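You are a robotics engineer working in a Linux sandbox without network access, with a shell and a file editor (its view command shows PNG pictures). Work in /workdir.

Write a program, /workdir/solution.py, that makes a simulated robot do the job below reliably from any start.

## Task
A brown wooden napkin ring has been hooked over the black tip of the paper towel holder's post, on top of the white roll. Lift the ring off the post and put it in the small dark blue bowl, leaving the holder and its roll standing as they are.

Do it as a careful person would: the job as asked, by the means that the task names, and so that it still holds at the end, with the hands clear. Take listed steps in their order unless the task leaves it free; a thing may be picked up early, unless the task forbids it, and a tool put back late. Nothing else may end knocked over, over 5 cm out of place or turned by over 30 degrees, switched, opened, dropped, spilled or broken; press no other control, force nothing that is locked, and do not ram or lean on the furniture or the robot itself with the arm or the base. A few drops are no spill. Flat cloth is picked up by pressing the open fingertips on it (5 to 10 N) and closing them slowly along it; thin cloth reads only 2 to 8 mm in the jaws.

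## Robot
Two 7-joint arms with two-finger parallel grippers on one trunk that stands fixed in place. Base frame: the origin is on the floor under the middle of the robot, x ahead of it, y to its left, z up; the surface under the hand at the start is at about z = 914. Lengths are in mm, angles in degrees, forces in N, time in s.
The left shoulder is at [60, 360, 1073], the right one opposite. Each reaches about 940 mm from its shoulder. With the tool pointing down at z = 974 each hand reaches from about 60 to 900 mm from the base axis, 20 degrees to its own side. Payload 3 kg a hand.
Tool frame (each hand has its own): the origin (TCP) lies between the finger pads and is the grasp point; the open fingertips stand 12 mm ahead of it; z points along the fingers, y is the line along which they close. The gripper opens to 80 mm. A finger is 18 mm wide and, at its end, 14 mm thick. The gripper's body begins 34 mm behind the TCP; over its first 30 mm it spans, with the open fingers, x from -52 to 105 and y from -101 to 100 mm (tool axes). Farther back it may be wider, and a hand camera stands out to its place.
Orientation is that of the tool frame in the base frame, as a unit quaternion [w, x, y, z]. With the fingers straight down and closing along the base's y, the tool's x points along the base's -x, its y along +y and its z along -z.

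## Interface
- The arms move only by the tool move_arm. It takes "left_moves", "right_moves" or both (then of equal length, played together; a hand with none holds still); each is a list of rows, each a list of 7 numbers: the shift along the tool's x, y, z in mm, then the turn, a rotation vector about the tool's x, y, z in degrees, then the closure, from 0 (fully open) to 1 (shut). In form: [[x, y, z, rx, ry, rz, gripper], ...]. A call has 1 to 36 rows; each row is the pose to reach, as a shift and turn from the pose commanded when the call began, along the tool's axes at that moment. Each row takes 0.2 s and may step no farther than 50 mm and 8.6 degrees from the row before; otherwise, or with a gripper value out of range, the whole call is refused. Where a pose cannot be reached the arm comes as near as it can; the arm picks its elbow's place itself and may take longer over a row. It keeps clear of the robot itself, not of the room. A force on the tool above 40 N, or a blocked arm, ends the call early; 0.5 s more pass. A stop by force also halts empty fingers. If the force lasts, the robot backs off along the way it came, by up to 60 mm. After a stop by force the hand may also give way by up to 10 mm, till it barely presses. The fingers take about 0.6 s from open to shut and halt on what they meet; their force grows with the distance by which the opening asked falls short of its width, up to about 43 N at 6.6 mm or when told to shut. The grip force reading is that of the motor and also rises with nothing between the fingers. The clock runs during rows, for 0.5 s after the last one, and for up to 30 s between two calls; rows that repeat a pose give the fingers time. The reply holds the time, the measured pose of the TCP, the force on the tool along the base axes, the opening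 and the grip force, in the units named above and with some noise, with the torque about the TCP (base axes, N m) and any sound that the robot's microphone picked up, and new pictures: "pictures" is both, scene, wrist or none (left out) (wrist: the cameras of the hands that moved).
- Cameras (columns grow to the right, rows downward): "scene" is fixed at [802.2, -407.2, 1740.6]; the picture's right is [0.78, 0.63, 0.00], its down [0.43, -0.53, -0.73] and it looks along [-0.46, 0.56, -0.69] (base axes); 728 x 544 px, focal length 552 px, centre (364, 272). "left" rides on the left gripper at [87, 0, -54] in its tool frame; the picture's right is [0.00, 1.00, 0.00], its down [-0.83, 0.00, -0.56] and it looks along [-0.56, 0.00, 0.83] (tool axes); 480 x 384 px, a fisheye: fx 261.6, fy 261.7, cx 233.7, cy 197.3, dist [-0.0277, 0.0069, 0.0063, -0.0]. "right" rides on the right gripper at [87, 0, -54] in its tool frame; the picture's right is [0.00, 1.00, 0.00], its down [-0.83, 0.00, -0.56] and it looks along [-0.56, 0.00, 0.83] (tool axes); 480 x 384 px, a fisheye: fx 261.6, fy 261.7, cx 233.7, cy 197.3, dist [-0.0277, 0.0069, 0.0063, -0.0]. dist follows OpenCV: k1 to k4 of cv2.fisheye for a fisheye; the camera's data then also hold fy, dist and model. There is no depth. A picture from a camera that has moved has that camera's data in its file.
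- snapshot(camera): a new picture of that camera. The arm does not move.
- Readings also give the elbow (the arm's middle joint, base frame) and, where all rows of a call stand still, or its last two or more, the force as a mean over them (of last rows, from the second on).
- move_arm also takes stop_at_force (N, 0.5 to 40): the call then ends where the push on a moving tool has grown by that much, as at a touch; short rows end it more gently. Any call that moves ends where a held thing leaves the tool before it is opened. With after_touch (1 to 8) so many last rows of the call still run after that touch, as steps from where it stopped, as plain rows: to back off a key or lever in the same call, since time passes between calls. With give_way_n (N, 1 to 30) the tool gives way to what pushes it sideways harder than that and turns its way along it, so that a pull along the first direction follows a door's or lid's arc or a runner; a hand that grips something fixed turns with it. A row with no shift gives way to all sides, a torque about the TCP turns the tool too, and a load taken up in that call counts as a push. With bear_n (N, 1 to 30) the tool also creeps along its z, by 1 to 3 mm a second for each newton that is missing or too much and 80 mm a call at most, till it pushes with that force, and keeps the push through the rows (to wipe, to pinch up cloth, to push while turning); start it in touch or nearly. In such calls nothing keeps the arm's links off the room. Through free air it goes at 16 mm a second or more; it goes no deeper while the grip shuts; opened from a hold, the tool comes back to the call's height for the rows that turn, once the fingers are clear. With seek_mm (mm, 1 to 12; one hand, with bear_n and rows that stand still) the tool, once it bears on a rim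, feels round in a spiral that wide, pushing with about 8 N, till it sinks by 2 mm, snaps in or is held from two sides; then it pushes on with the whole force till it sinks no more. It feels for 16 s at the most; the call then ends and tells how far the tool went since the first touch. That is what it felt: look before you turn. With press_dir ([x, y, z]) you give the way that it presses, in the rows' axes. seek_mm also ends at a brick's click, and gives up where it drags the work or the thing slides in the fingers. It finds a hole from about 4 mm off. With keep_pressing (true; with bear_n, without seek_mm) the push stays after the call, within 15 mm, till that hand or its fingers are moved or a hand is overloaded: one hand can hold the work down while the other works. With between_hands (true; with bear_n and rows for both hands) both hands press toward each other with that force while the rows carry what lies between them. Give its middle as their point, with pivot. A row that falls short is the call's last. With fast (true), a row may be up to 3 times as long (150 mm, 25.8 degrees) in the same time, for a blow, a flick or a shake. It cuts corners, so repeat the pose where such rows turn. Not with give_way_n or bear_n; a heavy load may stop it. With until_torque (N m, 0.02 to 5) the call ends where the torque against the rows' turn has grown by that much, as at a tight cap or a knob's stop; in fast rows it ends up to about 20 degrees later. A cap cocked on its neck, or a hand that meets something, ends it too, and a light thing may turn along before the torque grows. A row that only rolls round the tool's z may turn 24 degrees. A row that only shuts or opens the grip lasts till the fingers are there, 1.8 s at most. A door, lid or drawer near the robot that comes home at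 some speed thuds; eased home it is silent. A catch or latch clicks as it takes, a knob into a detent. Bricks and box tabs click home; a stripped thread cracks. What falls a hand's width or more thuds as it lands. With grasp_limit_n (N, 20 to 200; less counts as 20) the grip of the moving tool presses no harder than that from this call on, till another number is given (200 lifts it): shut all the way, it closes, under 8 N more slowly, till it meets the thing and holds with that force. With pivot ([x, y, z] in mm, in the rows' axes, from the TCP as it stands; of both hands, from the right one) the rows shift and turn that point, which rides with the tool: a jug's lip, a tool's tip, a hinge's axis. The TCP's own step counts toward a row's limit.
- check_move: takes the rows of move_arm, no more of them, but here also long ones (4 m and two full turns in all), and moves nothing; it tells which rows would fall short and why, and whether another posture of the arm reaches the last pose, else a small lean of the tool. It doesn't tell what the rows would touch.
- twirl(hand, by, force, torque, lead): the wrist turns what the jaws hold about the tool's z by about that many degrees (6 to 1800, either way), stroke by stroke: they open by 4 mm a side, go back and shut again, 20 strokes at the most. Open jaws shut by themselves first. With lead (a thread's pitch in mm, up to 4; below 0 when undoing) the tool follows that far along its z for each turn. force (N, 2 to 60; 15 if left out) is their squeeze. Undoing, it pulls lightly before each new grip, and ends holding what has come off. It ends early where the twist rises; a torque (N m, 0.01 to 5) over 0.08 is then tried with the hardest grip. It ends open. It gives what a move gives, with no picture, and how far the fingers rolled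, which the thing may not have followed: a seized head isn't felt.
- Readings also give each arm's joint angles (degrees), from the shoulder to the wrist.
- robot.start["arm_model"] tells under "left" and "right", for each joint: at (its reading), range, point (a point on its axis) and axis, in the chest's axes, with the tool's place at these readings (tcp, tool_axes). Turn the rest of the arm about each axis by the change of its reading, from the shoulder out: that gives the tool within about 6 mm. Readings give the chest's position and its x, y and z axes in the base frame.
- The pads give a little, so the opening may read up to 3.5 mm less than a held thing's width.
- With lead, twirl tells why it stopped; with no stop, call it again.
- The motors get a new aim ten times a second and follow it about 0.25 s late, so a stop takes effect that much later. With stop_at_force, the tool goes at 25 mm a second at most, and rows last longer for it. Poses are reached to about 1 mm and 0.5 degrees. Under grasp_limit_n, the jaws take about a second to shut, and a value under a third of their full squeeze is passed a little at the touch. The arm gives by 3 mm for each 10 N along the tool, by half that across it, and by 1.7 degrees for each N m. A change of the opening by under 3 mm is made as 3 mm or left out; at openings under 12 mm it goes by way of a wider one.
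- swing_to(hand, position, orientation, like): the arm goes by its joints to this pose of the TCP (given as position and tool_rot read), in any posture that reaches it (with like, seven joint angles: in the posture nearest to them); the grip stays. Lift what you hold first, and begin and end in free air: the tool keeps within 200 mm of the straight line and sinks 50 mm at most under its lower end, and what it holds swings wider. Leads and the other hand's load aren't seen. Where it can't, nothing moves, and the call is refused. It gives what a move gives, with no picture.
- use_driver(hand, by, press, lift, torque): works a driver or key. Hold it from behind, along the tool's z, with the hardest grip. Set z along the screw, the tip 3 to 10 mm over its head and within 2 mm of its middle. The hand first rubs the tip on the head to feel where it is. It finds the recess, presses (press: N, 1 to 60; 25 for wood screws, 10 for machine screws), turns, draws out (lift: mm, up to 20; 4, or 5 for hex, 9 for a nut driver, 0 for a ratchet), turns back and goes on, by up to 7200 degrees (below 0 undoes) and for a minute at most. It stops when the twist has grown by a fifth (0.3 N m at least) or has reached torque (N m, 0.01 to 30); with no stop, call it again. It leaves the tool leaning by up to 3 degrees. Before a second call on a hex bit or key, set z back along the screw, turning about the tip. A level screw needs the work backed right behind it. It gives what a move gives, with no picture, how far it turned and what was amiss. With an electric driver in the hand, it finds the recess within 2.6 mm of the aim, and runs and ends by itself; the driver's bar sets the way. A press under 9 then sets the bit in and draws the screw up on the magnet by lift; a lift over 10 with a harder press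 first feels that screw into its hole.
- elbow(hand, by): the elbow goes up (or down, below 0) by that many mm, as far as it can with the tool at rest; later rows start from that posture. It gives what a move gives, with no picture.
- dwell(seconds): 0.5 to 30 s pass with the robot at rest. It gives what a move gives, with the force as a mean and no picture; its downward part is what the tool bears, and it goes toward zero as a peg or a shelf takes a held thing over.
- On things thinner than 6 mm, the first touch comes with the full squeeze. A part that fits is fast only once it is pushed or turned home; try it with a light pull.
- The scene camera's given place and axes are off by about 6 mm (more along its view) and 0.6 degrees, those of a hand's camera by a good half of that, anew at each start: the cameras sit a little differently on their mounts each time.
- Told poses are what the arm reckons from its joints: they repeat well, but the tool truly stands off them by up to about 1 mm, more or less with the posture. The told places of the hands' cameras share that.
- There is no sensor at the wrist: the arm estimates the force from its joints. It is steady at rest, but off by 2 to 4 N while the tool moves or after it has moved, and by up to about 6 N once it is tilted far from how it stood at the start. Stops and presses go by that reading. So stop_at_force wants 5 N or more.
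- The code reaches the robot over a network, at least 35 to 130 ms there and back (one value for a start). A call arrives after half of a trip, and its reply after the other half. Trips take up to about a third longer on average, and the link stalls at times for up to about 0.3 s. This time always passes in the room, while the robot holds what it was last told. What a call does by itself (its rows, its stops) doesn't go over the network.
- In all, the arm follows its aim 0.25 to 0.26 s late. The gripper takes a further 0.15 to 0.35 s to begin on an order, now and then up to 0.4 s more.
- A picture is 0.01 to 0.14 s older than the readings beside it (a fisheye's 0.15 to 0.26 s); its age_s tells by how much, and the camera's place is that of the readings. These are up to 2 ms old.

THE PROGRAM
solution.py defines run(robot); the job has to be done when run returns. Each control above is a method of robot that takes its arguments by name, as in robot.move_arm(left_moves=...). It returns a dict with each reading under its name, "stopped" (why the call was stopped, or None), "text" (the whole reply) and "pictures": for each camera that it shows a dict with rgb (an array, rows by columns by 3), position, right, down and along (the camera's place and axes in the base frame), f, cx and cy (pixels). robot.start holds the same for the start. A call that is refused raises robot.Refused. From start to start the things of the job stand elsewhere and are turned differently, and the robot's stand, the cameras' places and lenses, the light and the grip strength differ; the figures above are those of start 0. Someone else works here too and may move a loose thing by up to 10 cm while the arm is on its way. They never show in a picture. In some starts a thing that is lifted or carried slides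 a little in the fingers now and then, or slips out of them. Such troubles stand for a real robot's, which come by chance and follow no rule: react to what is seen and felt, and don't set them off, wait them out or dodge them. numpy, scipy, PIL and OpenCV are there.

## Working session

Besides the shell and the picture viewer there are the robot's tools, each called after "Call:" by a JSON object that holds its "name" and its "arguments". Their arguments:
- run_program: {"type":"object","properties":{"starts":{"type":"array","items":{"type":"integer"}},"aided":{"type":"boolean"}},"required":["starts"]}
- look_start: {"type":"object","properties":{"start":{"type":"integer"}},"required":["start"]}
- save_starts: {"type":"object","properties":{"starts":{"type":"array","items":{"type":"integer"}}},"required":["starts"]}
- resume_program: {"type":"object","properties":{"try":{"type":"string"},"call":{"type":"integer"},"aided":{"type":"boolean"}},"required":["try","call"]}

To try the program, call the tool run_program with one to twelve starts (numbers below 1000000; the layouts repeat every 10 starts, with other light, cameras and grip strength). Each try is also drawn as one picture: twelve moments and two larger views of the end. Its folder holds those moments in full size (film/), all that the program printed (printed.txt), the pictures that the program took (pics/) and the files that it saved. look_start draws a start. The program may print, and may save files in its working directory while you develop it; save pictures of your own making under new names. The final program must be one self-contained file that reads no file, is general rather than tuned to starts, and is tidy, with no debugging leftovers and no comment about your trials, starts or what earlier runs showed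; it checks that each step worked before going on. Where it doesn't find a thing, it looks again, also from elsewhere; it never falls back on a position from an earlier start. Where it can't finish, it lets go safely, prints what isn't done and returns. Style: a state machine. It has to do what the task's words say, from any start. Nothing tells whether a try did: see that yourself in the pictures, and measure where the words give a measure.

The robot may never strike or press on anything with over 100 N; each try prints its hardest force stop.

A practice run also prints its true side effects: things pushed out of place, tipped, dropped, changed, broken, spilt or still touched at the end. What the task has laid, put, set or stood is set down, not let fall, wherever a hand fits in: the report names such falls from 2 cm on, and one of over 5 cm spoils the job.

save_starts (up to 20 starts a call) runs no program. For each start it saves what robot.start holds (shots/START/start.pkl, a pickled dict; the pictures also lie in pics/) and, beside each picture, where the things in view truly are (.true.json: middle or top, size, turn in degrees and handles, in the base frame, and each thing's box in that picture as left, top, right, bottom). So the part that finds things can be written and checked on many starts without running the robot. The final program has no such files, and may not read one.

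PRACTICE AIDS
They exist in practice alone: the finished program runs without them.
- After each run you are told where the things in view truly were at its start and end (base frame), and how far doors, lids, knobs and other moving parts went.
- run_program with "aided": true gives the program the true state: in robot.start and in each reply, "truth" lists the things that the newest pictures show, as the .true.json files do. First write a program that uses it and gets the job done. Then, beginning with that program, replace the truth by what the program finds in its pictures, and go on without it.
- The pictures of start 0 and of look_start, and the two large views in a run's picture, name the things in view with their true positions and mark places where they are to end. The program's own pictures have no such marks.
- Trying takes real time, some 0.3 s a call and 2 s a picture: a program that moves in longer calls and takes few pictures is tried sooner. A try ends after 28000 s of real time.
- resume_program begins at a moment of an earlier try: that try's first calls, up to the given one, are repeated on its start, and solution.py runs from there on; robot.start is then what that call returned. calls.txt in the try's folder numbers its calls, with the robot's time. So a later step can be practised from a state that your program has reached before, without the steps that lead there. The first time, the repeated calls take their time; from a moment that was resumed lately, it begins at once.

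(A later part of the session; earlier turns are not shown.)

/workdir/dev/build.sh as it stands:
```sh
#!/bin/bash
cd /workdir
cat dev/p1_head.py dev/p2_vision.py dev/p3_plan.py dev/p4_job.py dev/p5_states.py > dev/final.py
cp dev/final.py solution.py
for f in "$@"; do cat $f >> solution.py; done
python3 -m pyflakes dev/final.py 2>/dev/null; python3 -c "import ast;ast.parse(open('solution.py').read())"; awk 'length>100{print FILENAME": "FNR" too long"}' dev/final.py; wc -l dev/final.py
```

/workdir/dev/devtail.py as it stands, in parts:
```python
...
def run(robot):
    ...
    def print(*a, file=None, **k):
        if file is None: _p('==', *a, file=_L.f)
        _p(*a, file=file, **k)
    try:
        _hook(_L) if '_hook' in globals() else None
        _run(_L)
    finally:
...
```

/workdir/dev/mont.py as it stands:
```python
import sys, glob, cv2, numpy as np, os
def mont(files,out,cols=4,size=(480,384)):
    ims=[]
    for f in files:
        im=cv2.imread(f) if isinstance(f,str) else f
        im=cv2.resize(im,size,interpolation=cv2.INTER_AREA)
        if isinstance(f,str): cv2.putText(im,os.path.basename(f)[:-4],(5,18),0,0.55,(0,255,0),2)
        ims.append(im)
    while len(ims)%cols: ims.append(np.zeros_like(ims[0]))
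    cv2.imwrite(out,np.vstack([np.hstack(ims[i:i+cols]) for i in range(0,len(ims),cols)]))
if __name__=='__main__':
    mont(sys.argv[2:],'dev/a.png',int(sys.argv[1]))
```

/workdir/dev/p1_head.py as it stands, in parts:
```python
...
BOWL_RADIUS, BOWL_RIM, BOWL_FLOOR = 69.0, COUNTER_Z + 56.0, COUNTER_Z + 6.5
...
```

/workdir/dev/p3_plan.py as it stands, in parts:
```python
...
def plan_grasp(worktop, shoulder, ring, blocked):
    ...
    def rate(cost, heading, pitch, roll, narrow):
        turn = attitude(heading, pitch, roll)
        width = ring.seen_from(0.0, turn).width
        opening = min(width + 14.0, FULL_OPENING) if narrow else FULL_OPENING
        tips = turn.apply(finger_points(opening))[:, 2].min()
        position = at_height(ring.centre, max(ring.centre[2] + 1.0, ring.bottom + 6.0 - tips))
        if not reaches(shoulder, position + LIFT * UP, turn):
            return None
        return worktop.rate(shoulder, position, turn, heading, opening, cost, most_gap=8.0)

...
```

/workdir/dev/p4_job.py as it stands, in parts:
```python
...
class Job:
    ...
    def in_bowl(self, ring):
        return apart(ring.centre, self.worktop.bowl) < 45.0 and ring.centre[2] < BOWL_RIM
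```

Call:
{"name": "run_program", "arguments": {"starts": [20,21,22]}}

```text
start 20: the program ran to its end; ended at 36 s after 31 calls; force stops 0; side effects: none; picture: runs/004_start20/film.png
truly, at the start (base frame, mm): napkin ring middle [560.0, 140.0, 1209.0], turned -90.0 degrees; dark blue bowl middle [447.0, -58.0, 942.0], turned -53.0 degrees; pink straw cup lid middle [668.0, -90.0, 1135.0], turned -90.0 degrees; paper towel roll middle [560.0, 140.0, 1059.0], turned -90.0 degrees
truly, at the end (base frame, mm): napkin ring middle [447.0, -57.0, 933.0], turned -97.0 degrees; dark blue bowl middle [447.0, -58.0, 942.0], turned -53.0 degrees; pink straw cup lid middle [668.0, -90.0, 1135.0], turned -90.0 degrees; paper towel roll middle [560.0, 140.0, 1059.0], turned -90.0 degrees; pink straw cup middle [668.0, -90.0, 1009.0], turned -90.0 degrees; paper towel holder middle [560.0, 140.0, 1064.0], turned -90.0 degrees
  0.0 s  survey
  0.0 s  choose
  3.8 s  approach
  8.7 s  enclose
 12.2 s  close
 14.2 s  lift
 17.0 s  carry
 19.9 s  lower
 23.9 s  touch_down
 29.1 s  release
 30.4 s  withdraw
 35.3 s  survey
 35.3 s  finish
Done: the ring lies in the bowl.

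start 21: the program ran to its end; ended at 38 s after 31 calls; force stops 0; side effects: none; picture: runs/004_start21/film.png
truly, at the start (base frame, mm): napkin ring middle [610.0, 90.0, 1209.0], turned -90.0 degrees; dark blue bowl middle [669.0, -105.0, 942.0], turned -24.0 degrees
truly, at the end (base frame, mm): napkin ring middle [667.0, -105.0, 933.0], turned -110.0 degrees; dark blue bowl middle [669.0, -105.0, 942.0], turned -24.0 degrees; pink straw cup lid middle [868.0, -140.0, 1135.0], turned -90.0 degrees; paper towel roll middle [610.0, 90.0, 1059.0], turned -90.0 degrees; pink straw cup middle [868.0, -140.0, 1009.0], turned -90.0 degrees; bottle of dish soap cap middle [990.0, -120.0, 1149.0], turned -90.0 degrees; paper towel holder middle [610.0, 90.0, 1064.0], turned -90.0 degrees; bottle of dish soap middle [990.0, -120.0, 1028.0], turned -90.0 degrees; steel mixing bowl middle [695.0, -396.0, 976.0], turned -90.0 degrees
truly, parts that move: kitchen sink hot tap turns from 0 (shut) to 85 (open) degrees: 0 at the start, 0 to 0 on the way, 0 at the end; cutlery top drawer slides from 0 (shut) to 380 (open) mm: 0 at the start, 0 to 0 on the way, 0 at the end
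  0.0 s  survey
  0.0 s  choose
  4.9 s  approach
  9.8 s  enclose
 13.5 s  close
 15.5 s  lift
 18.2 s  carry
 21.4 s  lower
 25.4 s  touch_down
 30.8 s  release
 32.3 s  withdraw
 37.6 s  survey
 37.6 s  finish
Done: the ring lies in the bowl.

start 22: the program ran to its end; ended at 38 s after 31 calls; force stops 0; side effects: none; picture: runs/004_start22/film.png
truly, at the start (base frame, mm): napkin ring middle [610.0, 140.0, 1209.0], turned -90.0 degrees; dark blue bowl middle [483.0, -58.0, 942.0], turned 91.0 degrees; paper towel roll middle [610.0, 140.0, 1059.0], turned -90.0 degrees
truly, at the end (base frame, mm): napkin ring middle [481.0, -59.0, 933.0], turned -99.0 degrees; dark blue bowl middle [483.0, -58.0, 942.0], turned 91.0 degrees; pink straw cup lid middle [735.0, -90.0, 1135.0], turned -90.0 degrees; paper towel roll middle [610.0, 140.0, 1059.0], turned -90.0 degrees; pink straw cup middle [735.0, -90.0, 1009.0], turned -90.0 degrees; paper towel holder middle [610.0, 140.0, 1064.0], turned -90.0 degrees
  0.0 s  survey
  0.0 s  choose
  5.3 s  approach
 10.3 s  enclose
 14.2 s  close
 16.1 s  lift
 18.9 s  carry
 22.2 s  lower
 26.0 s  touch_down
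 31.3 s  release
 32.8 s  withdraw
 37.6 s  survey
 37.6 s  finish
Done: the ring lies in the bowl.
```

```bash
cd /workdir; cut -c1-230 runs/004_start22/trace.txt; cut -c1-230 runs/004_start21/trace.txt | grep -v "^==" | head -70
```

```text
      camera_error [ 1.2  0.4 -0.8]
      camera_error [-1.9  1.9  0.4]
==   0.0 s  survey
      find_rings [(array([ 606.8,  135.5, 1212.6]), 0, 3), (array([285.1, 267.1, 702.3]), 86, 1)]
      fit_rim [480.9 -60.3]
      find_bowl [480.9 -60.3]
      find_cup [741.  -92.9]
      note_ring [ 606.8  135.5 1212.6] [  0.   0. 100.]
==   0.0 s  choose
      plan_grasp ('plan', array([ 606.8,  135.5, 1218.1]), array([157.7,   0. , 180. ]), 'up', array([ 0., -0., -1.]), 80, np.float64(0.0), 1211)
      plan_release ('plan', array([480.9, -60.3, 943.3]), array([135.1,   0. , 180. ]), 'up', array([ 0., -0., -1.]), 56, np.float64(7.3), 943)
      plan_grasp ('plan', array([ 606.8,  135.5, 1220.4]), array([-137.8,   20. , -180. ]), 'up', array([ 0.3,  0.2, -0.9]), 80, np.float64(8.7), 1214)
      plan_release ('plan', array([483.1, -58.7, 947.6]), array([-144.6,    0. , -180. ]), 'up', array([ 0.,  0., -1.]), 56, np.float64(0.0), 944)
1 move_arm ('left', 7, None) 5.3 [249.7, 275.6, 1469.7] [-1.0, 1.0, 0.8] 80.0 None
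==   5.3 s  approach
2 move_arm ('right', 14, None) 8.7 [606.5, 135.5, 1320.7] [0.3, -0.3, -0.8] 80.0 None
3 snapshot right None None None None None
      camera_error [-2.6  2.2  0. ]
4 snapshot left None None None None None
      camera_error [ 1.9  0.8 -0.4]
5 snapshot scene None None None None None
      fit_rim [477.9 -58.2]
      find_bowl [477.9 -58.2]
      find_cup [739.5 -99.5]
      note_ring [ 608.7  139.5 1211.4] [  0.   0. 100.]
      plan_grasp ('plan', array([ 608.7,  139.5, 1219.3]), array([-137.7,   20. , -180. ]), 'up', array([ 0.3,  0.2, -0.9]), 80, np.float64(8.7), 1214)
6 move_arm ('right', 2, None) 10.3 [609.4, 139.4, 1268.9] [-0.3, -0.7, 1.8] 80.0 None
7 snapshot right None None None None None
      camera_error [-2.6  1.9  0. ]
      note_ring [ 608.7  139.3 1211.9] [  0.   0. 100.]
      plan_grasp ('plan', array([ 608.7,  139.3, 1219.7]), array([-137.7,   20. , -180. ]), 'up', array([ 0.3,  0.2, -0.9]), 80, np.float64(8.7), 1214)
==  10.3 s  enclose
8 move_arm ('right', 1, None) 11.8 [608.4, 139.2, 1264.1] [0.4, 0.7, 1.2] 80.0 None
9 move_arm ('right', 9, 6.0) 14.2 [608.9, 139.3, 1220.5] [-0.4, 0.3, 1.0] 80.0 None
10 snapshot right None None None None None
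==  14.2 s  close
11 move_arm ('right', 2, None) 16.1 [609.0, 139.3, 1220.3] [-0.5, 0.4, 1.0] 46.4 None
==  16.1 s  lift
12 move_arm ('right', 11, 10.0) 18.9 [608.8, 139.0, 1274.8] [1.6, -0.1, -1.4] 46.4 None
==  18.9 s  carry
      plan_release ('plan', array([480.5, -56.6, 948.1]), array([-144.2,    0. , -180. ]), 'up', array([ 0.,  0., -1.]), 56, np.float64(0.0), 944)
13 move_arm ('right', 1, None) 19.8 [608.8, 139.2, 1282.9] [1.2, -1.2, -2.9] 46.4 None
14 move_arm ('right', 9, None) 22.2 [480.1, -56.5, 1283.5] [0.3, 0.8, 0.0] 46.1 None
15 snapshot right None None None None None
16 snapshot left None None None None None
      camera_error [1.5 0.7 0. ]
17 snapshot scene None None None None None
      fit_rim [481.2 -59. ]
      find_bowl [481.2 -59. ]
      find_cup [739.8 -93.7]
      find_holder [604.7 137.8]
      note_hold [ 2.3 -0.6 12.2] [-34.1   0.3 -94. ]
==  22.2 s  lower
      plan_release ('plan', array([482.8, -57.2, 952.4]), array([-144.5,    0. , -180. ]), 'up', array([ 0.,  0., -1.]), 56, np.float64(0.0), 944)
18 move_arm ('right', 7, None) 24.6 [483.0, -56.9, 1111.8] [-0.7, -2.4, 2.3] 46.1 None
19 snapshot right None None None None None
      fit_rim [481.6 -58.7]
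      note_hold [ 1.6 -0.4 13.1] [-34.1   0.3 -94. ]
      plan_release ('plan', array([482.7, -57.4, 953.4]), array([-144.5,    0. , -180. ]), 'up', array([ 0.,  0., -1.]), 56, np.float64(0.0), 944)
20 move_arm ('right', 4, None) 26.0 [483.2, -57.7, 1023.5] [-0.1, -2.6, 2.0] 46.1 None
21 snapshot right None None None None None
      fit_rim [482.8 -58.9]
      note_hold [ 1.9 -0.7 13.3] [-34.1   0.3 -94. ]
      plan_release ('plan', array([483.9, -57.3, 953.6]), array([-144.6,    0. , -180. ]), 'up', array([ 0.,  0., -1.]), 56, np.float64(0.0), 944)
==  26.0 s  touch_down
22 move_arm ('right', 5, None) 27.6 [483.8, -57.4, 971.4] [-0.8, 1.4, 1.1] 46.1 None
23 move_arm ('right', 16, 6.0) 31.3 [484.0, -57.2, 952.9] [0.1, -0.8, 1.4] 46.1 stopped in row 16 (right hand): the force on the tool changed by as much as was asked; the commanded pose now lies on the row's line, as far along as 
24 snapshot right None None None None None
      note_hold [ 1.2 -1.4 13.7] [-34.1   0.3 -94. ]
      fit_rim [483.1 -58.8]
==  31.3 s  release
25 move_arm ('right', 2, None) 32.8 [484.0, -57.2, 952.8] [0.2, -1.0, 1.2] 56.2 None
==  32.8 s  withdraw
26 move_arm ('right', 2, None) 33.7 [484.1, -57.7, 1007.6] [1.6, 0.5, 1.0] 56.2 None
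27 move_arm ('right', 10, None) 36.2 [484.3, -56.8, 1283.3] [-1.2, -0.8, -1.4] 56.2 None
28 move_arm ('right', 2, None) 37.6 [484.3, -56.8, 1283.2] [-1.3, -0.8, -1.4] 80.0 None
29 snapshot right None None None None None
30 snapshot left None None None None None
31 snapshot scene None None None None None
==  37.6 s  survey
      find_rings [(array([480. , -59.7, 941.8]), 0, 3), (array([ 703.7, -325.1,  805. ]), 67, 1)]
      fit_rim [481.6 -58.5]
      find_bowl [481.6 -58.5]
      find_cup [739.  -92.4]
      find_holder [607.2 137.8]
      note_ring [480.  -59.7 941.8] [  0.   0. 100.]
==  37.6 s  finish
      find_holder [607.2 137.8]
== Done: the ring lies in the bowl.
      camera_error [-6.  -0.4  7.5]
      camera_error [ 0.   0.  -0.4]
      find_rings [(array([ 600.1,   88.2, 1214.3]), 0, 3)]
      fit_rim [658.2 -98.3]
      find_bowl [658.2 -98.3]
      find_cup [ 860.5 -139.5]
      note_ring [ 600.1   88.2 1214.3] [  0.   0. 100.]
      plan_grasp ('plan', array([ 600.1,   88.2, 1219.8]), array([153.3,   0. , 180. ]), 'up', array([ 0., -0., -1.]), 80, np.float64(0.0), 1211)
      plan_release ('plan', array([658. , -99.2, 944.5]), array([ 75.1, -10. , 180. ]), 'up', array([ 0. ,  0.2, -1. ]), 56, np.float64(12.7), 945)
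      plan_grasp ('plan', array([ 600.1,   88.2, 1221.5]), array([-140.3,   12.5, -180. ]), 'up', array([ 0.2,  0.1, -1. ]), 80, np.float64(5.0), 1213)
      plan_release ('plan', array([659.7, -97.7, 944.8]), array([-156.4,    0. , -180. ]), 'up', array([ 0.,  0., -1.]), 56, np.float64(0.0), 944)
1 move_arm ('left', 6, None) 4.9 [249.7, 228.5, 1470.1] [-1.5, -1.7, -1.1] 80.0 None
2 move_arm ('right', 13, None) 8.1 [600.7, 87.8, 1321.0] [-1.5, -1.2, -2.5] 80.0 None
3 snapshot right None None None None None
      camera_error [ 0.   0.4 -0.4]
4 snapshot left None None None None None
      camera_error [-5.6 -0.4  7.1]
5 snapshot scene None None None None None
      fit_rim [ 657.8 -104.1]
      find_bowl [ 657.8 -104.1]
      find_cup [ 860.  -139.1]
      note_ring [ 610.1   89.8 1209.6] [  0.   0. 100.]
      plan_grasp ('plan', array([ 610.1,   89.8, 1216.8]), array([-140.7,   12.5, -180. ]), 'up', array([ 0.2,  0.1, -1. ]), 80, np.float64(5.0), 1213)
6 move_arm ('right', 2, None) 9.8 [609.6, 89.5, 1267.7] [0.8, -1.8, -1.6] 80.0 None
7 snapshot right None None None None None
      camera_error [ 0.4  0.4 -0.8]
      note_ring [ 609.7   89.4 1211.4] [  0.   0. 100.]
      plan_grasp ('plan', array([ 609.7,   89.4, 1218.5]), array([-140.7,   12.5, -180. ]), 'up', array([ 0.2,  0.1, -1. ]), 80, np.float64(5.0), 1213)
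8 move_arm ('right', 1, None) 11.1 [609.6, 89.6, 1263.5] [0.9, -1.9, -1.3] 80.0 None
9 move_arm ('right', 9, 6.0) 13.5 [609.9, 89.6, 1218.7] [0.4, -0.9, 0.2] 80.0 None
10 snapshot right None None None None None
11 move_arm ('right', 2, None) 15.5 [609.9, 89.6, 1218.7] [0.3, -0.9, 0.3] 47.0 None
12 move_arm ('right', 11, 10.0) 18.2 [609.8, 89.3, 1273.1] [1.2, -1.2, -2.0] 47.0 None
      plan_release ('plan', array([ 659.5, -103.3,  944.8]), array([-156.8,    0. , -180. ]), 'up', array([ 0.,  0., -1.]), 56, np.float64(0.0), 944)
13 move_arm ('right', 1, None) 19.1 [609.9, 89.3, 1283.3] [0.7, -1.0, -0.9] 47.0 None
14 move_arm ('right', 8, None) 21.4 [658.5, -104.0, 1282.4] [-0.7, 0.0, -0.8] 47.0 None
15 snapshot right None None None None None
16 snapshot left None None None None None
      camera_error [-5.6 -0.4  7.1]
17 snapshot scene None None None None None
      fit_rim [ 666.4 -103.7]
      find_bowl [ 666.4 -103.7]
      find_cup [ 861.3 -138.4]
      find_holder [603.2  92.9]
      note_hold [2.3 0.2 7.8] [-21.4   0.2 -97.7]
      plan_release ('plan', array([ 668.6, -103. ,  945.5]), array([-157.1,    0. , -180. ]), 'up', array([ 0.,  0., -1.]), 56, np.float64(0.0), 944)
18 move_arm ('right', 7, None) 23.9 [669.2, -102.6, 1105.7] [-1.5, 0.5, -2.3] 47.0 None
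19 snapshot right None None None None None
      fit_rim [ 667.2 -104.1]
      note_hold [ 1.7 -0.7  8.7] [-21.4   0.2 -97.7]
      plan_release ('plan', array([ 668.5, -102.8,  946.4]), array([-157.1,    0. , -180. ]), 'up', array([ 0.,  0., -1.]), 56, np.float64(0.0), 944)
20 move_arm ('right', 4, None) 25.4 [668.8, -103.1, 1016.0] [0.0, 1.1, -1.4] 47.0 None
21 snapshot right None None None None None
      fit_rim [ 668.3 -104.7]
      note_hold [ 1.5 -0.2  9.7] [-21.4   0.2 -97.7]
      plan_release ('plan', array([ 669.6, -103.9,  947.4]), array([-157.2,    0. , -180. ]), 'up', array([ 0.,  0., -1.]), 56, np.float64(0.0), 944)
22 move_arm ('right', 5, None) 27.2 [669.3, -103.5, 965.7] [-0.3, 0.0, -0.3] 47.0 None
23 move_arm ('right', 15, 6.0) 30.8 [669.7, -103.7, 945.3] [-1.6, -0.1, 3.5] 46.8 None
24 snapshot right None None None None None
      note_hold [ 1.5 -0.2  9.7] [-21.4   0.2 -97.7]
      fit_rim [ 671.2 -103.5]
25 move_arm ('right', 2, None) 32.3 [669.4, -103.9, 943.5] [-0.1, 0.0, -0.2] 56.8 None
26 move_arm ('right', 2, None) 33.2 [669.6, -104.1, 998.9] [-0.3, -0.1, -1.8] 56.8 None
27 move_arm ('right', 11, None) 36.0 [669.9, -102.4, 1283.5] [-0.8, -0.5, 0.2] 56.8 None
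28 move_arm ('right', 2, None) 37.6 [670.0, -102.6, 1283.0] [-0.7, -0.9, 0.2] 79.8 None
29 snapshot right None None None None None
30 snapshot left None None None None None
31 snapshot scene None None None None None
      find_rings [(array([ 660.6, -106.3,  956.3]), 0, 3)]
      fit_rim [ 666.7 -104.2]
```

View /workdir/runs/004_start22/film.png

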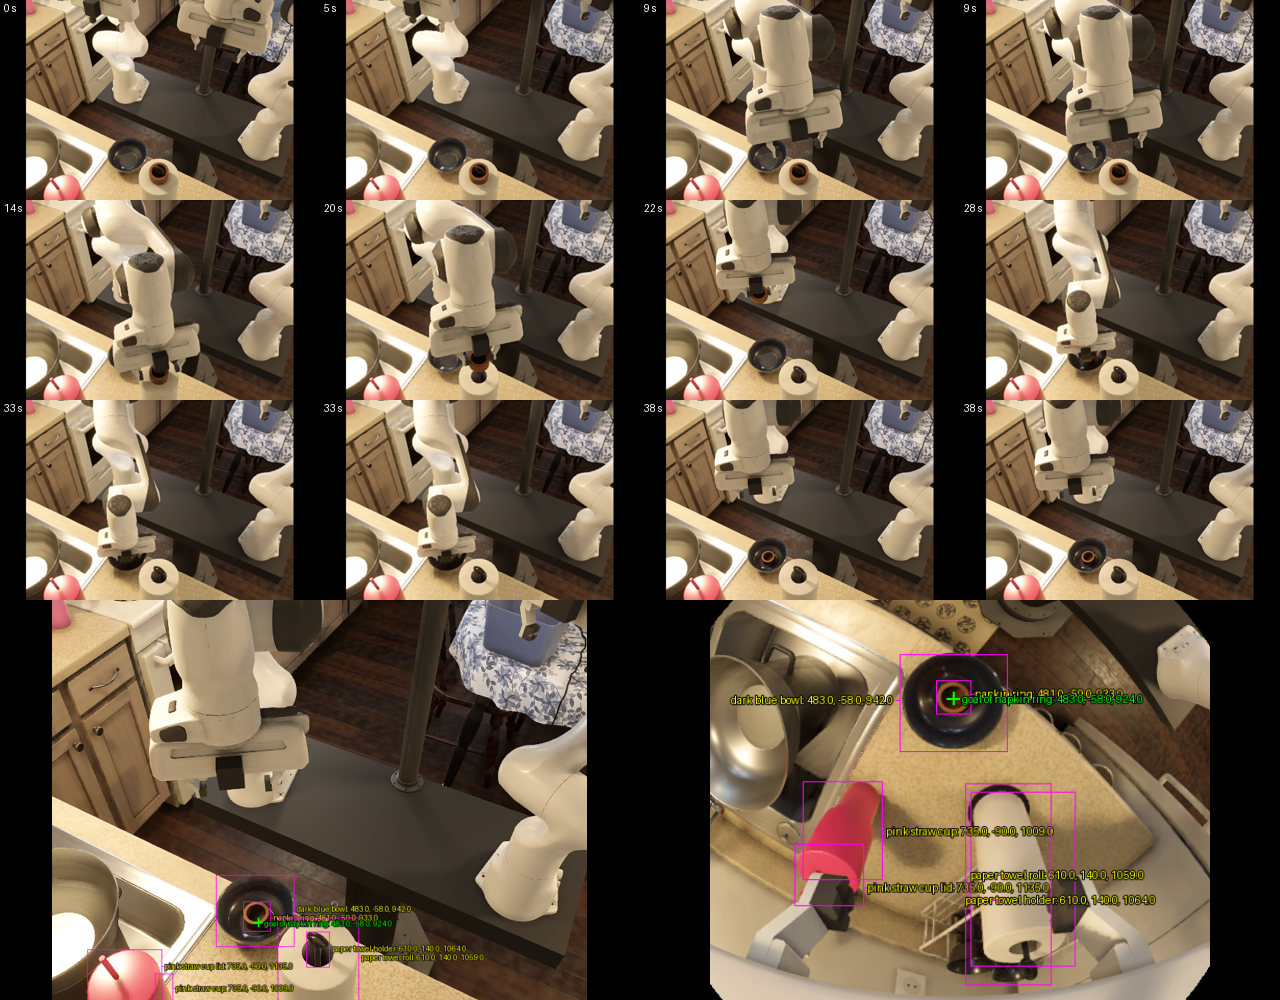

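```bash
cd /workdir; python3 - <<'E'
p=open('dev/p3_plan.py').read()
p=p.replace("ring.bottom + 6.0 - tips","ring.bottom + 4.0 - tips")
open('dev/p3_plan.py','w').write(p)
p=open('dev/p4_job.py').read()
p=p.replace("ring.centre[2] < BOWL_RIM\n","ring.bottom < BOWL_RIM + 10.0\n")
open('dev/p4_job.py','w').write(p)
p=open('dev/devtail.py').read()
p=p.replace('''        if file is None: _p('==', *a, file=_L.f)
        _p(*a, file=file, **k)
''','''        if file is None:
            _p('==', *a, file=_L.f); t = str(a[0])
            _p(t.split()[-1][:3] if ' s  ' in t else t, end=' ')
        else: _p(*a, file=file, **k)
''')
open('dev/devtail.py','w').write(p)
E
dev/build.sh dev/devtail.py
```

```text
948 dev/final.py
```

Call:
{"name": "run_program", "arguments": {"starts": [23,24,25,26,27,28,29,30,31,32,33,34]}}

```text
start 23: the program ran to its end; ended at 40 s after 31 calls; force stops 0; side effects: none; picture: runs/005_start23/film.png
truly, at the start (base frame, mm): napkin ring middle [610.0, 90.0, 1209.0], turned -90.0 degrees; dark blue bowl middle [548.0, -107.0, 942.0], turned 53.0 degrees; paper towel roll middle [610.0, 90.0, 1059.0], turned -90.0 degrees; pink straw cup lid middle [738.0, -140.0, 1135.0], turned -90.0 degrees; paper towel holder middle [610.0, 90.0, 1064.0], turned -90.0 degrees
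truly, at the end (base frame, mm): napkin ring middle [547.0, -107.0, 933.0], turned -102.0 degrees; dark blue bowl middle [548.0, -107.0, 942.0], turned 53.0 degrees; pink straw cup lid middle [738.0, -140.0, 1135.0], turned -90.0 degrees; paper towel roll middle [610.0, 90.0, 1059.0], turned -90.0 degrees; pink straw cup middle [738.0, -140.0, 1009.0], turned -90.0 degrees; paper towel holder middle [610.0, 90.0, 1064.0], turned -90.0 degrees
sur cho app enc clo lif car low tou rel wit sur fin Done: the ring lies in the bowl.

start 24: the program ran to its end; ended at 39 s after 31 calls; force stops 0; side effects: none; picture: runs/005_start24/film.png
truly, at the start (base frame, mm): napkin ring middle [560.0, 140.0, 1209.0], turned -90.0 degrees; dark blue bowl middle [527.0, -37.0, 942.0], turned 60.0 degrees; pink straw cup lid middle [704.0, -90.0, 1135.0], turned -90.0 degrees; paper towel roll middle [560.0, 140.0, 1059.0], turned -90.0 degrees; pink straw cup middle [704.0, -90.0, 1009.0], turned -90.0 degrees
truly, at the end (base frame, mm): napkin ring middle [526.0, -36.0, 933.0], turned -101.0 degrees; dark blue bowl middle [527.0, -37.0, 942.0], turned 60.0 degrees; pink straw cup lid middle [704.0, -90.0, 1135.0], turned -90.0 degrees; paper towel roll middle [560.0, 140.0, 1059.0], turned -90.0 degrees; pink straw cup middle [704.0, -90.0, 1009.0], turned -90.0 degrees; paper towel holder middle [560.0, 140.0, 1064.0], turned -90.0 degrees; bottle of dish soap cap middle [940.0, -70.0, 1149.0], turned -90.0 degrees
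truly, parts that move: cutlery top drawer slides from 0 (shut) to 380 (open) mm: 0 at the start, 0 to 0 on the way, 0 at the end
sur cho app enc clo lif car low tou rel wit sur fin Done: the ring lies in the bowl.

start 25: the program ran to its end; ended at 39 s after 31 calls; force stops 0; side effects: none; picture: runs/005_start25/film.png
truly, at the start (base frame, mm): napkin ring middle [560.0, 90.0, 1209.0], turned -90.0 degrees; dark blue bowl middle [654.0, -94.0, 942.0], turned 94.0 degrees
truly, at the end (base frame, mm): napkin ring middle [651.0, -94.0, 933.0], turned -116.0 degrees; dark blue bowl middle [654.0, -94.0, 942.0], turned 94.0 degrees; pink straw cup lid middle [789.0, -140.0, 1135.0], turned -90.0 degrees; paper towel roll middle [560.0, 90.0, 1059.0], turned -90.0 degrees; pink straw cup middle [789.0, -140.0, 1009.0], turned -90.0 degrees; bottle of dish soap cap middle [940.0, -120.0, 1149.0], turned -90.0 degrees; bottle of dish soap middle [940.0, -120.0, 1028.0], turned -90.0 degrees; paper towel holder middle [560.0, 90.0, 1064.0], turned -90.0 degrees; steel mixing bowl middle [645.0, -396.0, 976.0], turned -90.0 degrees
truly, parts that move: kitchen sink hot tap turns from 0 (shut) to 85 (open) degrees: 0 at the start, 0 to 0 on the way, 0 at the end
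sur cho app enc clo lif car low tou rel wit sur fin Done: the ring lies in the bowl.

start 26: the program ran to its end; ended at 38 s after 32 calls; force stops 0; side effects: none; picture: runs/005_start26/film.png
truly, at the start (base frame, mm): napkin ring middle [610.0, 40.0, 1209.0], turned -90.0 degrees; dark blue bowl middle [521.0, -122.0, 942.0], turned -101.0 degrees; paper towel roll middle [610.0, 40.0, 1059.0], turned -90.0 degrees
truly, at the end (base frame, mm): napkin ring middle [516.0, -123.0, 933.0], turned -97.0 degrees; dark blue bowl middle [521.0, -122.0, 942.0], turned -101.0 degrees; paper towel roll middle [610.0, 40.0, 1059.0], turned -90.0 degrees; pink straw cup lid middle [808.0, -190.0, 1135.0], turned -90.0 degrees; paper towel holder middle [610.0, 40.0, 1064.0], turned -90.0 degrees; pink straw cup middle [808.0, -190.0, 1009.0], turned -90.0 degrees
truly, parts that move: cutlery top drawer slides from 0 (shut) to 380 (open) mm: 0 at the start, 0 to 0 on the way, 0 at the end
sur cho app enc clo lif car low tou rel wit sur fin Done: the ring lies in the bowl.

start 27: the program ran to its end; ended at 39 s after 31 calls; force stops 0; side effects: none; picture: runs/005_start27/film.png
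truly, at the start (base frame, mm): napkin ring middle [560.0, 90.0, 1209.0], turned -90.0 degrees; dark blue bowl middle [513.0, -84.0, 942.0], turned -51.0 degrees; paper towel roll middle [560.0, 90.0, 1059.0], turned -90.0 degrees; pink straw cup lid middle [734.0, -140.0, 1135.0], turned -90.0 degrees
truly, at the end (base frame, mm): napkin ring middle [512.0, -85.0, 933.0], turned -101.0 degrees; dark blue bowl middle [513.0, -84.0, 942.0], turned -51.0 degrees; pink straw cup lid middle [734.0, -140.0, 1135.0], turned -90.0 degrees; paper towel roll middle [560.0, 90.0, 1059.0], turned -90.0 degrees; pink straw cup middle [734.0, -140.0, 1009.0], turned -90.0 degrees; paper towel holder middle [560.0, 90.0, 1064.0], turned -90.0 degrees
truly, parts that move: cutlery top drawer slides from 0 (shut) to 380 (open) mm: 0 at the start, 0 to 0 on the way, 0 at the end
sur cho app enc clo lif car low tou rel wit sur fin Done: the ring lies in the bowl.

start 28: the program ran to its end; ended at 37 s after 31 calls; force stops 0; side effects: none; picture: runs/005_start28/film.png
truly, at the start (base frame, mm): napkin ring middle [610.0, 40.0, 1209.0], turned -90.0 degrees; dark blue bowl middle [515.0, -118.0, 942.0], turned -90.0 degrees; paper towel roll middle [610.0, 40.0, 1059.0], turned -90.0 degrees; pink straw cup lid middle [680.0, -148.0, 1135.0], turned -90.0 degrees
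truly, at the end (base frame, mm): napkin ring middle [512.0, -118.0, 933.0], turned -97.0 degrees; dark blue bowl middle [515.0, -118.0, 942.0], turned -90.0 degrees; pink straw cup lid middle [680.0, -148.0, 1135.0], turned -90.0 degrees; paper towel roll middle [610.0, 40.0, 1059.0], turned -90.0 degrees; pink straw cup middle [680.0, -148.0, 1009.0], turned -90.0 degrees; paper towel holder middle [610.0, 40.0, 1064.0], turned -90.0 degrees
truly, parts that move: cutlery top drawer slides from 0 (shut) to 380 (open) mm: 0 at the start, 0 to 0 on the way, 0 at the end
sur cho app enc clo lif car low tou rel wit sur fin Done: the ring lies in the bowl.

start 29: the program ran to its end; ended at 52 s after 40 calls; force stops 0; side effects: none; picture: runs/005_start29/film.png
truly, at the start (base frame, mm): napkin ring middle [610.0, 90.0, 1209.0], turned -90.0 degrees; dark blue bowl middle [557.0, -109.0, 942.0], turned -178.0 degrees; pink straw cup lid middle [806.0, -140.0, 1135.0], turned -90.0 degrees
truly, at the end (base frame, mm): napkin ring middle [551.0, -113.0, 933.0], turned -95.0 degrees; dark blue bowl middle [557.0, -109.0, 942.0], turned -178.0 degrees; paper towel roll middle [610.0, 90.0, 1059.0], turned -90.0 degrees; pink straw cup lid middle [806.0, -140.0, 1135.0], turned -90.0 degrees; pink straw cup middle [806.0, -140.0, 1009.0], turned -90.0 degrees; paper towel holder middle [610.0, 90.0, 1064.0], turned -90.0 degrees; steel mixing bowl middle [695.0, -397.0, 976.0], turned -90.0 degrees
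sur cho app enc clo lif car low tou rel wit sur fin Done: the ring lies in the bowl.

start 30: the program ran to its end; ended at 38 s after 31 calls; force stops 0; side effects: none; picture: runs/005_start30/film.png
truly, at the start (base frame, mm): napkin ring middle [560.0, 140.0, 1209.0], turned -90.0 degrees; dark blue bowl middle [447.0, -58.0, 942.0], turned -53.0 degrees; paper towel roll middle [560.0, 140.0, 1059.0], turned -90.0 degrees; pink straw cup lid middle [668.0, -90.0, 1135.0], turned -90.0 degrees
truly, at the end (base frame, mm): napkin ring middle [446.0, -59.0, 933.0], turned -97.0 degrees; dark blue bowl middle [447.0, -58.0, 942.0], turned -53.0 degrees; pink straw cup lid middle [668.0, -90.0, 1135.0], turned -90.0 degrees; paper towel roll middle [560.0, 140.0, 1059.0], turned -90.0 degrees; pink straw cup middle [668.0, -90.0, 1009.0], turned -90.0 degrees; paper towel holder middle [560.0, 140.0, 1064.0], turned -90.0 degrees
sur cho app enc clo lif car low tou rel wit sur fin Done: the ring lies in the bowl.

start 31: the program ran to its end; ended at 37 s after 31 calls; force stops 0; side effects: none; picture: runs/005_start31/film.png
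truly, at the start (base frame, mm): napkin ring middle [610.0, 90.0, 1209.0], turned -90.0 degrees; dark blue bowl middle [669.0, -105.0, 942.0], turned -24.0 degrees; paper towel roll middle [610.0, 90.0, 1059.0], turned -90.0 degrees
truly, at the end (base frame, mm): napkin ring middle [665.0, -106.0, 933.0], turned -105.0 degrees; dark blue bowl middle [669.0, -105.0, 942.0], turned -24.0 degrees; pink straw cup lid middle [868.0, -140.0, 1135.0], turned -90.0 degrees; paper towel roll middle [610.0, 90.0, 1059.0], turned -90.0 degrees; pink straw cup middle [868.0, -140.0, 1009.0], turned -90.0 degrees; bottle of dish soap cap middle [990.0, -120.0, 1149.0], turned -90.0 degrees; paper towel holder middle [610.0, 90.0, 1064.0], turned -90.0 degrees; bottle of dish soap middle [990.0, -120.0, 1028.0], turned -90.0 degrees; steel mixing bowl middle [695.0, -397.0, 976.0], turned -90.0 degrees
truly, parts that move: kitchen sink hot tap turns from 0 (shut) to 85 (open) degrees: 0 at the start, 0 to 0 on the way, 0 at the end; cutlery top drawer slides from 0 (shut) to 380 (open) mm: 0 at the start, 0 to 0 on the way, 0 at the end
sur cho app enc clo lif car low tou rel wit sur fin Done: the ring lies in the bowl.

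start 32: the program ran to its end; ended at 38 s after 31 calls; force stops 0; side effects: none; picture: runs/005_start32/film.png
truly, at the start (base frame, mm): napkin ring middle [610.0, 140.0, 1209.0], turned -90.0 degrees; dark blue bowl middle [483.0, -58.0, 942.0], turned 91.0 degrees
truly, at the end (base frame, mm): napkin ring middle [481.0, -60.0, 933.0], turned -99.0 degrees; dark blue bowl middle [483.0, -58.0, 942.0], turned 91.0 degrees; pink straw cup lid middle [735.0, -90.0, 1135.0], turned -90.0 degrees; paper towel roll middle [610.0, 140.0, 1059.0], turned -90.0 degrees; pink straw cup middle [735.0, -90.0, 1009.0], turned -90.0 degrees; paper towel holder middle [610.0, 140.0, 1064.0], turned -90.0 degrees
sur cho app enc clo lif car low tou rel wit sur fin Done: the ring lies in the bowl.

start 33: the program ran to its end; ended at 41 s after 31 calls; force stops 0; side effects: none; picture: runs/005_start33/film.png
truly, at the start (base frame, mm): napkin ring middle [610.0, 90.0, 1209.0], turned -90.0 degrees; dark blue bowl middle [548.0, -107.0, 942.0], turned 53.0 degrees; paper towel roll middle [610.0, 90.0, 1059.0], turned -90.0 degrees
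truly, at the end (base frame, mm): napkin ring middle [545.0, -108.0, 933.0], turned -101.0 degrees; dark blue bowl middle [548.0, -107.0, 942.0], turned 53.0 degrees; pink straw cup lid middle [738.0, -140.0, 1135.0], turned -90.0 degrees; paper towel roll middle [610.0, 90.0, 1059.0], turned -90.0 degrees; pink straw cup middle [738.0, -140.0, 1009.0], turned -90.0 degrees; paper towel holder middle [610.0, 90.0, 1064.0], turned -90.0 degrees
sur cho app enc clo lif car low tou rel wit sur fin Done: the ring lies in the bowl.

start 34: the program ran to its end; ended at 41 s after 31 calls; force stops 0; side effects: none; picture: runs/005_start34/film.png
truly, at the start (base frame, mm): napkin ring middle [560.0, 140.0, 1209.0], turned -90.0 degrees; dark blue bowl middle [527.0, -37.0, 942.0], turned 60.0 degrees; paper towel roll middle [560.0, 140.0, 1059.0], turned -90.0 degrees; paper towel holder middle [560.0, 140.0, 1064.0], turned -90.0 degrees; pink straw cup lid middle [704.0, -90.0, 1135.0], turned -90.0 degrees
truly, at the end (base frame, mm): napkin ring middle [525.0, -38.0, 933.0], turned -101.0 degrees; dark blue bowl middle [527.0, -37.0, 942.0], turned 60.0 degrees; pink straw cup lid middle [704.0, -90.0, 1135.0], turned -90.0 degrees; paper towel roll middle [560.0, 140.0, 1059.0], turned -90.0 degrees; pink straw cup middle [704.0, -90.0, 1009.0], turned -90.0 degrees; paper towel holder middle [560.0, 140.0, 1064.0], turned -90.0 degrees; bottle of dish soap cap middle [940.0, -70.0, 1149.0], turned -90.0 degrees
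truly, parts that move: cutlery top drawer slides from 0 (shut) to 380 (open) mm: 0 at the start, 0 to 0 on the way, 0 at the end
sur cho app enc clo lif car low tou rel wit sur fin Done: the ring lies in the bowl.
```

```bash
cd /workdir; cut -c1-200 runs/005_start29/trace.txt | sed -n '16,200p'; for d in runs/005_start*; do echo $d $(grep note_hold $d/trace.txt | sed 's/.*note_hold//; s/\] \[.*/]/' | tr -d '\n'); done
```

```text
      fit_rim [ 552.2 -105.3]
      find_bowl [ 552.2 -105.3]
      find_cup [ 800.5 -149.9]
6 move_arm ('left', 6, None) 14.0 [520.3, 40.4, 1330.0] [-0.2, -0.7, -0.5] 80.0 None
7 snapshot left None None None None None
      camera_error [-0.4  3.   1.9]
8 snapshot right None None None None None
      camera_error [-5.2  0.8  3. ]
9 snapshot scene None None None None None
      find_rings [(array([ 608.3,   89.6, 1210.9]), 0, 5), (array([ 319.3,  194.3, 1182.1]), 82, 1), (array([ 472.5,  167.8, 1298.2]), 67, 1), (array([ 327.7,    2.3, 1218.5]), 67, 1), (array([ 408.2,
      fit_rim [ 554.1 -106.7]
      find_bowl [ 554.1 -106.7]
      find_cup [ 802.  -148.9]
      note_ring [ 608.3   89.6 1210.9] [  0.   0. 100.]
==  14.0 s  choose
      plan_grasp ('plan', array([ 608.3,   89.6, 1214.4]), array([153.8,   0. , 180. ]), 'up', array([ 0., -0., -1.]), 80, np.float64(0.0), 1211)
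      plan_release ('plan', array([ 554.1, -106.7,  943.3]), array([136.6,   0. , 180. ]), 'up', array([ 0., -0., -1.]), 56, np.float64(10.3), 943)
      plan_grasp ('plan', array([ 608.3,   89.6, 1216. ]), array([-140.6,   12.5, -180. ]), 'up', array([ 0.2,  0.1, -1. ]), 80, np.float64(5.0), 1213)
      plan_release ('plan', array([ 555.1, -106.1,  943.5]), array([-152.8,    0. , -180. ]), 'up', array([ 0.,  0., -1.]), 56, np.float64(1.0), 944)
10 move_arm ('left', 13, None) 20.9 [249.6, 230.0, 1469.7] [-0.2, -1.0, 0.1] 80.0 None
==  20.9 s  approach
11 move_arm ('right', 18, None) 25.1 [607.7, 90.2, 1315.2] [1.3, -1.8, 0.2] 80.0 None
12 snapshot right None None None None None
13 snapshot left None None None None None
14 snapshot scene None None None None None
      find_bowl None
      find_cup [ 802.6 -148.8]
      note_ring [ 610.4   90.4 1209.1] [  0.   0. 100.]
      plan_grasp ('plan', array([ 610.4,   90.4, 1214.3]), array([-140.7,   12.5,  180. ]), 'up', array([ 0.2,  0.1, -1. ]), 80, np.float64(5.0), 1213)
15 move_arm ('right', 2, None) 26.4 [610.7, 90.3, 1264.8] [0.3, -1.4, 0.1] 80.0 None
16 snapshot right None None None None None
      note_ring [ 610.3   89.8 1209.5] [  0.   0. 100.]
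      plan_grasp ('plan', array([ 610.3,   89.8, 1214.7]), array([-140.7,   12.5, -180. ]), 'up', array([ 0.2,  0.1, -1. ]), 80, np.float64(5.0), 1213)
==  26.4 s  enclose
17 move_arm ('right', 1, None) 27.4 [610.2, 89.8, 1259.5] [0.3, -0.8, -0.4] 80.0 None
18 move_arm ('right', 9, 6.0) 29.8 [609.6, 89.1, 1214.0] [0.7, -1.0, -0.3] 80.0 None
19 snapshot right None None None None None
==  29.8 s  close
20 move_arm ('right', 2, None) 31.7 [610.1, 89.1, 1214.0] [1.7, -1.0, -0.6] 47.7 None
==  31.7 s  lift
21 move_arm ('right', 12, 10.0) 34.7 [610.2, 90.4, 1270.0] [-0.3, 0.0, -0.3] 47.7 None
==  34.7 s  carry
      plan_release ('plan', array([ 554.6, -106.9,  943.7]), array([-152.8,    0. , -180. ]), 'up', array([ 0.,  0., -1.]), 56, np.float64(2.2), 944)
22 move_arm ('right', 1, None) 35.4 [610.9, 90.1, 1282.3] [0.6, -0.4, -1.2] 47.7 None
23 move_arm ('right', 8, None) 37.6 [553.8, -107.2, 1282.7] [0.9, -1.1, -1.6] 47.7 None
24 snapshot right None None None None None
25 snapshot left None None None None None
26 snapshot scene None None None None None
      fit_rim [ 555.3 -113.2]
      find_bowl [ 555.3 -113.2]
      find_cup [ 801.3 -152. ]
      find_holder [608.8  88.3]
      note_hold [-0.1 -0.7  5.8] [-21.2   0.2 -97.7]
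==  37.6 s  lower
      plan_release ('plan', array([ 554.9, -112.7,  943.9]), array([-153.5,    0. , -180. ]), 'up', array([ 0.,  0., -1.]), 56, np.float64(0.5), 944)
27 move_arm ('right', 7, None) 39.8 [554.1, -111.7, 1103.8] [0.1, -0.2, 0.0] 47.7 None
28 snapshot right None None None None None
      fit_rim [ 554.7 -110. ]
      note_hold [-1.1 -0.6  6.9] [-21.2   0.2 -97.7]
      plan_release ('plan', array([ 553.4, -109.9,  944.6]), array([-153.2,    0. ,  180. ]), 'up', array([ 0.,  0., -1.]), 56, np.float64(0.0), 944)
29 move_arm ('right', 4, None) 41.2 [553.6, -109.6, 1015.3] [0.4, -0.4, -0.4] 47.7 None
30 snapshot right None None None None None
      fit_rim [ 555.2 -109.6]
      note_hold [-1.3 -1.   7.7] [-21.2   0.2 -97.7]
      plan_release ('plan', array([ 553.6, -109.3,  945.4]), array([-153.2,    0. , -180. ]), 'up', array([ 0.,  0., -1.]), 56, np.float64(0.0), 944)
==  41.2 s  touch_down
31 move_arm ('right', 5, None) 42.9 [553.2, -109.6, 963.3] [0.4, 0.0, 0.8] 47.7 None
32 move_arm ('right', 13, 6.0) 46.0 [553.9, -109.5, 944.6] [1.0, -1.0, 0.2] 47.7 None
33 snapshot right None None None None None
      note_hold [-4.7 -2.2 10.5] [-21.2   0.2 -97.7]
      fit_rim [ 557.3 -108.2]
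==  46.0 s  release
34 move_arm ('right', 2, None) 47.5 [553.7, -109.5, 944.4] [0.9, -1.2, -0.1] 56.6 None
==  47.5 s  withdraw
35 move_arm ('right', 2, None) 48.4 [554.2, -109.3, 999.9] [0.7, -0.4, 0.0] 56.6 None
36 move_arm ('right', 11, None) 51.2 [555.2, -109.8, 1282.3] [0.8, -1.2, -1.1] 56.6 None
37 move_arm ('right', 2, None) 52.3 [555.1, -109.7, 1282.3] [0.8, -1.1, -1.1] 79.6 None
38 snapshot right None None None None None
39 snapshot left None None None None None
40 snapshot scene None None None None None
==  52.3 s  survey
      find_rings [(array([ 545.5, -115.1,  960.4]), 0, 2), (array([ 472.9,  168.3, 1299.6]), 69, 1), (array([384.8, -51.9, 724.6]), 82, 1)]
      fit_rim [ 555.1 -110.3]
      find_bowl [ 555.1 -110.3]
      find_cup [ 801.6 -147.4]
      find_holder [608.8  90.8]
      note_ring [ 545.5 -115.1  960.4] [  0.   0. 100.]
==  52.3 s  finish
      find_holder [608.8  90.8]
== Done: the ring lies in the bowl.
runs/005_start23 [ 2. -0.3 6.9] [ 1.3 -0.8 7.4] [ 0.4 -0.6 9.2] [-1.1 -1.5 10.2]
runs/005_start24 [ 1.4 -0.4 7.1] [ 0.6 -0.8 7.7] [ 0.5 -0.6 9.2] [-1. -1. 9.8]
runs/005_start25 [ 3.4 -0.3 4.8] [0. 0.2 6.4] [ 1.1 -0. 5. ] [-1.2 -0.6 7.2]
runs/005_start26 [-0.8 -0.5 5.4] [-2.1 -1. 6.7] [-1.4 -0.8 7. ] [-5.1 -1.8 9.7]
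runs/005_start27 [ 0.4 -0.1 5. ] [ 0.7 -0.2 5.5] [ 0.6 -0.2 6.4] [-1. -0.6 6.8]
runs/005_start28 [-0.4 -0.2 6.2] [-1. -0.6 7.4] [-2.4 -0.8 8.5] [-2.4 -0.8 8.5]
runs/005_start29 [-0.1 -0.7 5.8] [-1.1 -0.6 6.9] [-1.3 -1. 7.7] [-4.7 -2.2 10.5]
runs/005_start30 [ 2.1 -0.4 6.5] [-0.1 -0.8 9.5] [ 0.2 -0.8 9.6] [-1.1 -1.2 10.5]
runs/005_start31 [ 3.4 -1.2 6.5] [-1.2 -0.8 9.2] [-0.9 -0.2 8.5] [-2.2 -0.4 9.6]
runs/005_start32 [ 1.1 -0.8 9.2] [-0.7 -1.6 10.9] [ 0.1 -1.5 11.1] [-2.7 -2.5 12.8]
runs/005_start33 [0.6 0.2 7.6] [0.2 0.2 8.6] [ 0.2 -0.4 9.2] [-3.2 -0.8 11.7]
runs/005_start34 [ 0.5 -0.3 6.7] [-0.3 -0.8 8.4] [-0.3 -0.7 8.8] [-3. -1.4 10.7]
```

```bash
cd /workdir; head -16 runs/005_start29/trace.txt | cut -c1-300; ls runs/005_start29/pics/*.png | tr '\n' ' '; cd runs/005_start29/pics; python3 /workdir/dev/mont.py 3 000_left.png 000_right.png 000_scene.png >/dev/null; cd /workdir; f=(runs/005_start29/pics/*.png); python3 dev/mont.py 3 ${f[@]:0:3} ${f[@]: -9}
```

```text
      camera_error [-0.4  3.   1.9]
      camera_error [-5.2  1.1  2.6]
==   0.0 s  survey
      find_rings [(array([ 440.6,   67.5, 1183.6]), 76, 1), (array([ 380.7, -171.2, 1001.4]), 82, 1), (array([ 396.2, -115.6,  631.2]), 0, 1)]
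      fit_rim [ 550.8 -106.5]
      find_bowl [ 550.8 -106.5]
      find_cup [ 800.3 -148.5]
1 move_arm ('right', 11, None) 6.1 [249.6, -200.4, 1469.6] [2.4, -0.6, -0.7] 80.0 None
2 move_arm ('left', 5, None) 7.7 [420.0, 150.0, 1380.5] [-1.1, -1.6, 0.8] 80.0 None
3 snapshot left None None None None None
      camera_error [-0.8  2.6  2.3]
4 snapshot right None None None None None
      camera_error [-4.5  0.8  2.6]
5 snapshot scene None None None None None
      find_rings [(array([ 319.3,  194.3, 1182.1]), 82, 1), (array([ 327.7,    2.3, 1218.5]), 67, 1), (array([ 468.7,  152.4, 1283.1]), 66, 1)]
      fit_rim [ 552.2 -105.3]
runs/005_start29/pics/000_left.png runs/005_start29/pics/000_right.png runs/005_start29/pics/000_scene.png runs/005_start29/pics/004_left.png runs/005_start29/pics/005_right.png runs/005_start29/pics/006_scene.png runs/005_start29/pics/009_left.png runs/005_start29/pics/010_right.png runs/005_start29/pics/011_scene.png runs/005_start29/pics/015_right.png runs/005_start29/pics/016_left.png runs/005_start29/pics/017_scene.png runs/005_start29/pics/019_right.png runs/005_start29/pics/022_right.png runs/005_start29/pics/029_right.png runs/005_start29/pics/030_left.png runs/005_start29/pics/031_scene.png runs/005_start29/pics/033_right.png runs/005_start29/pics/035_right.png runs/005_start29/pics/039_right.png runs/005_start29/pics/045_right.png runs/005_start29/pics/046_left.png runs/005_start29/pics/047_scene.png 
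```

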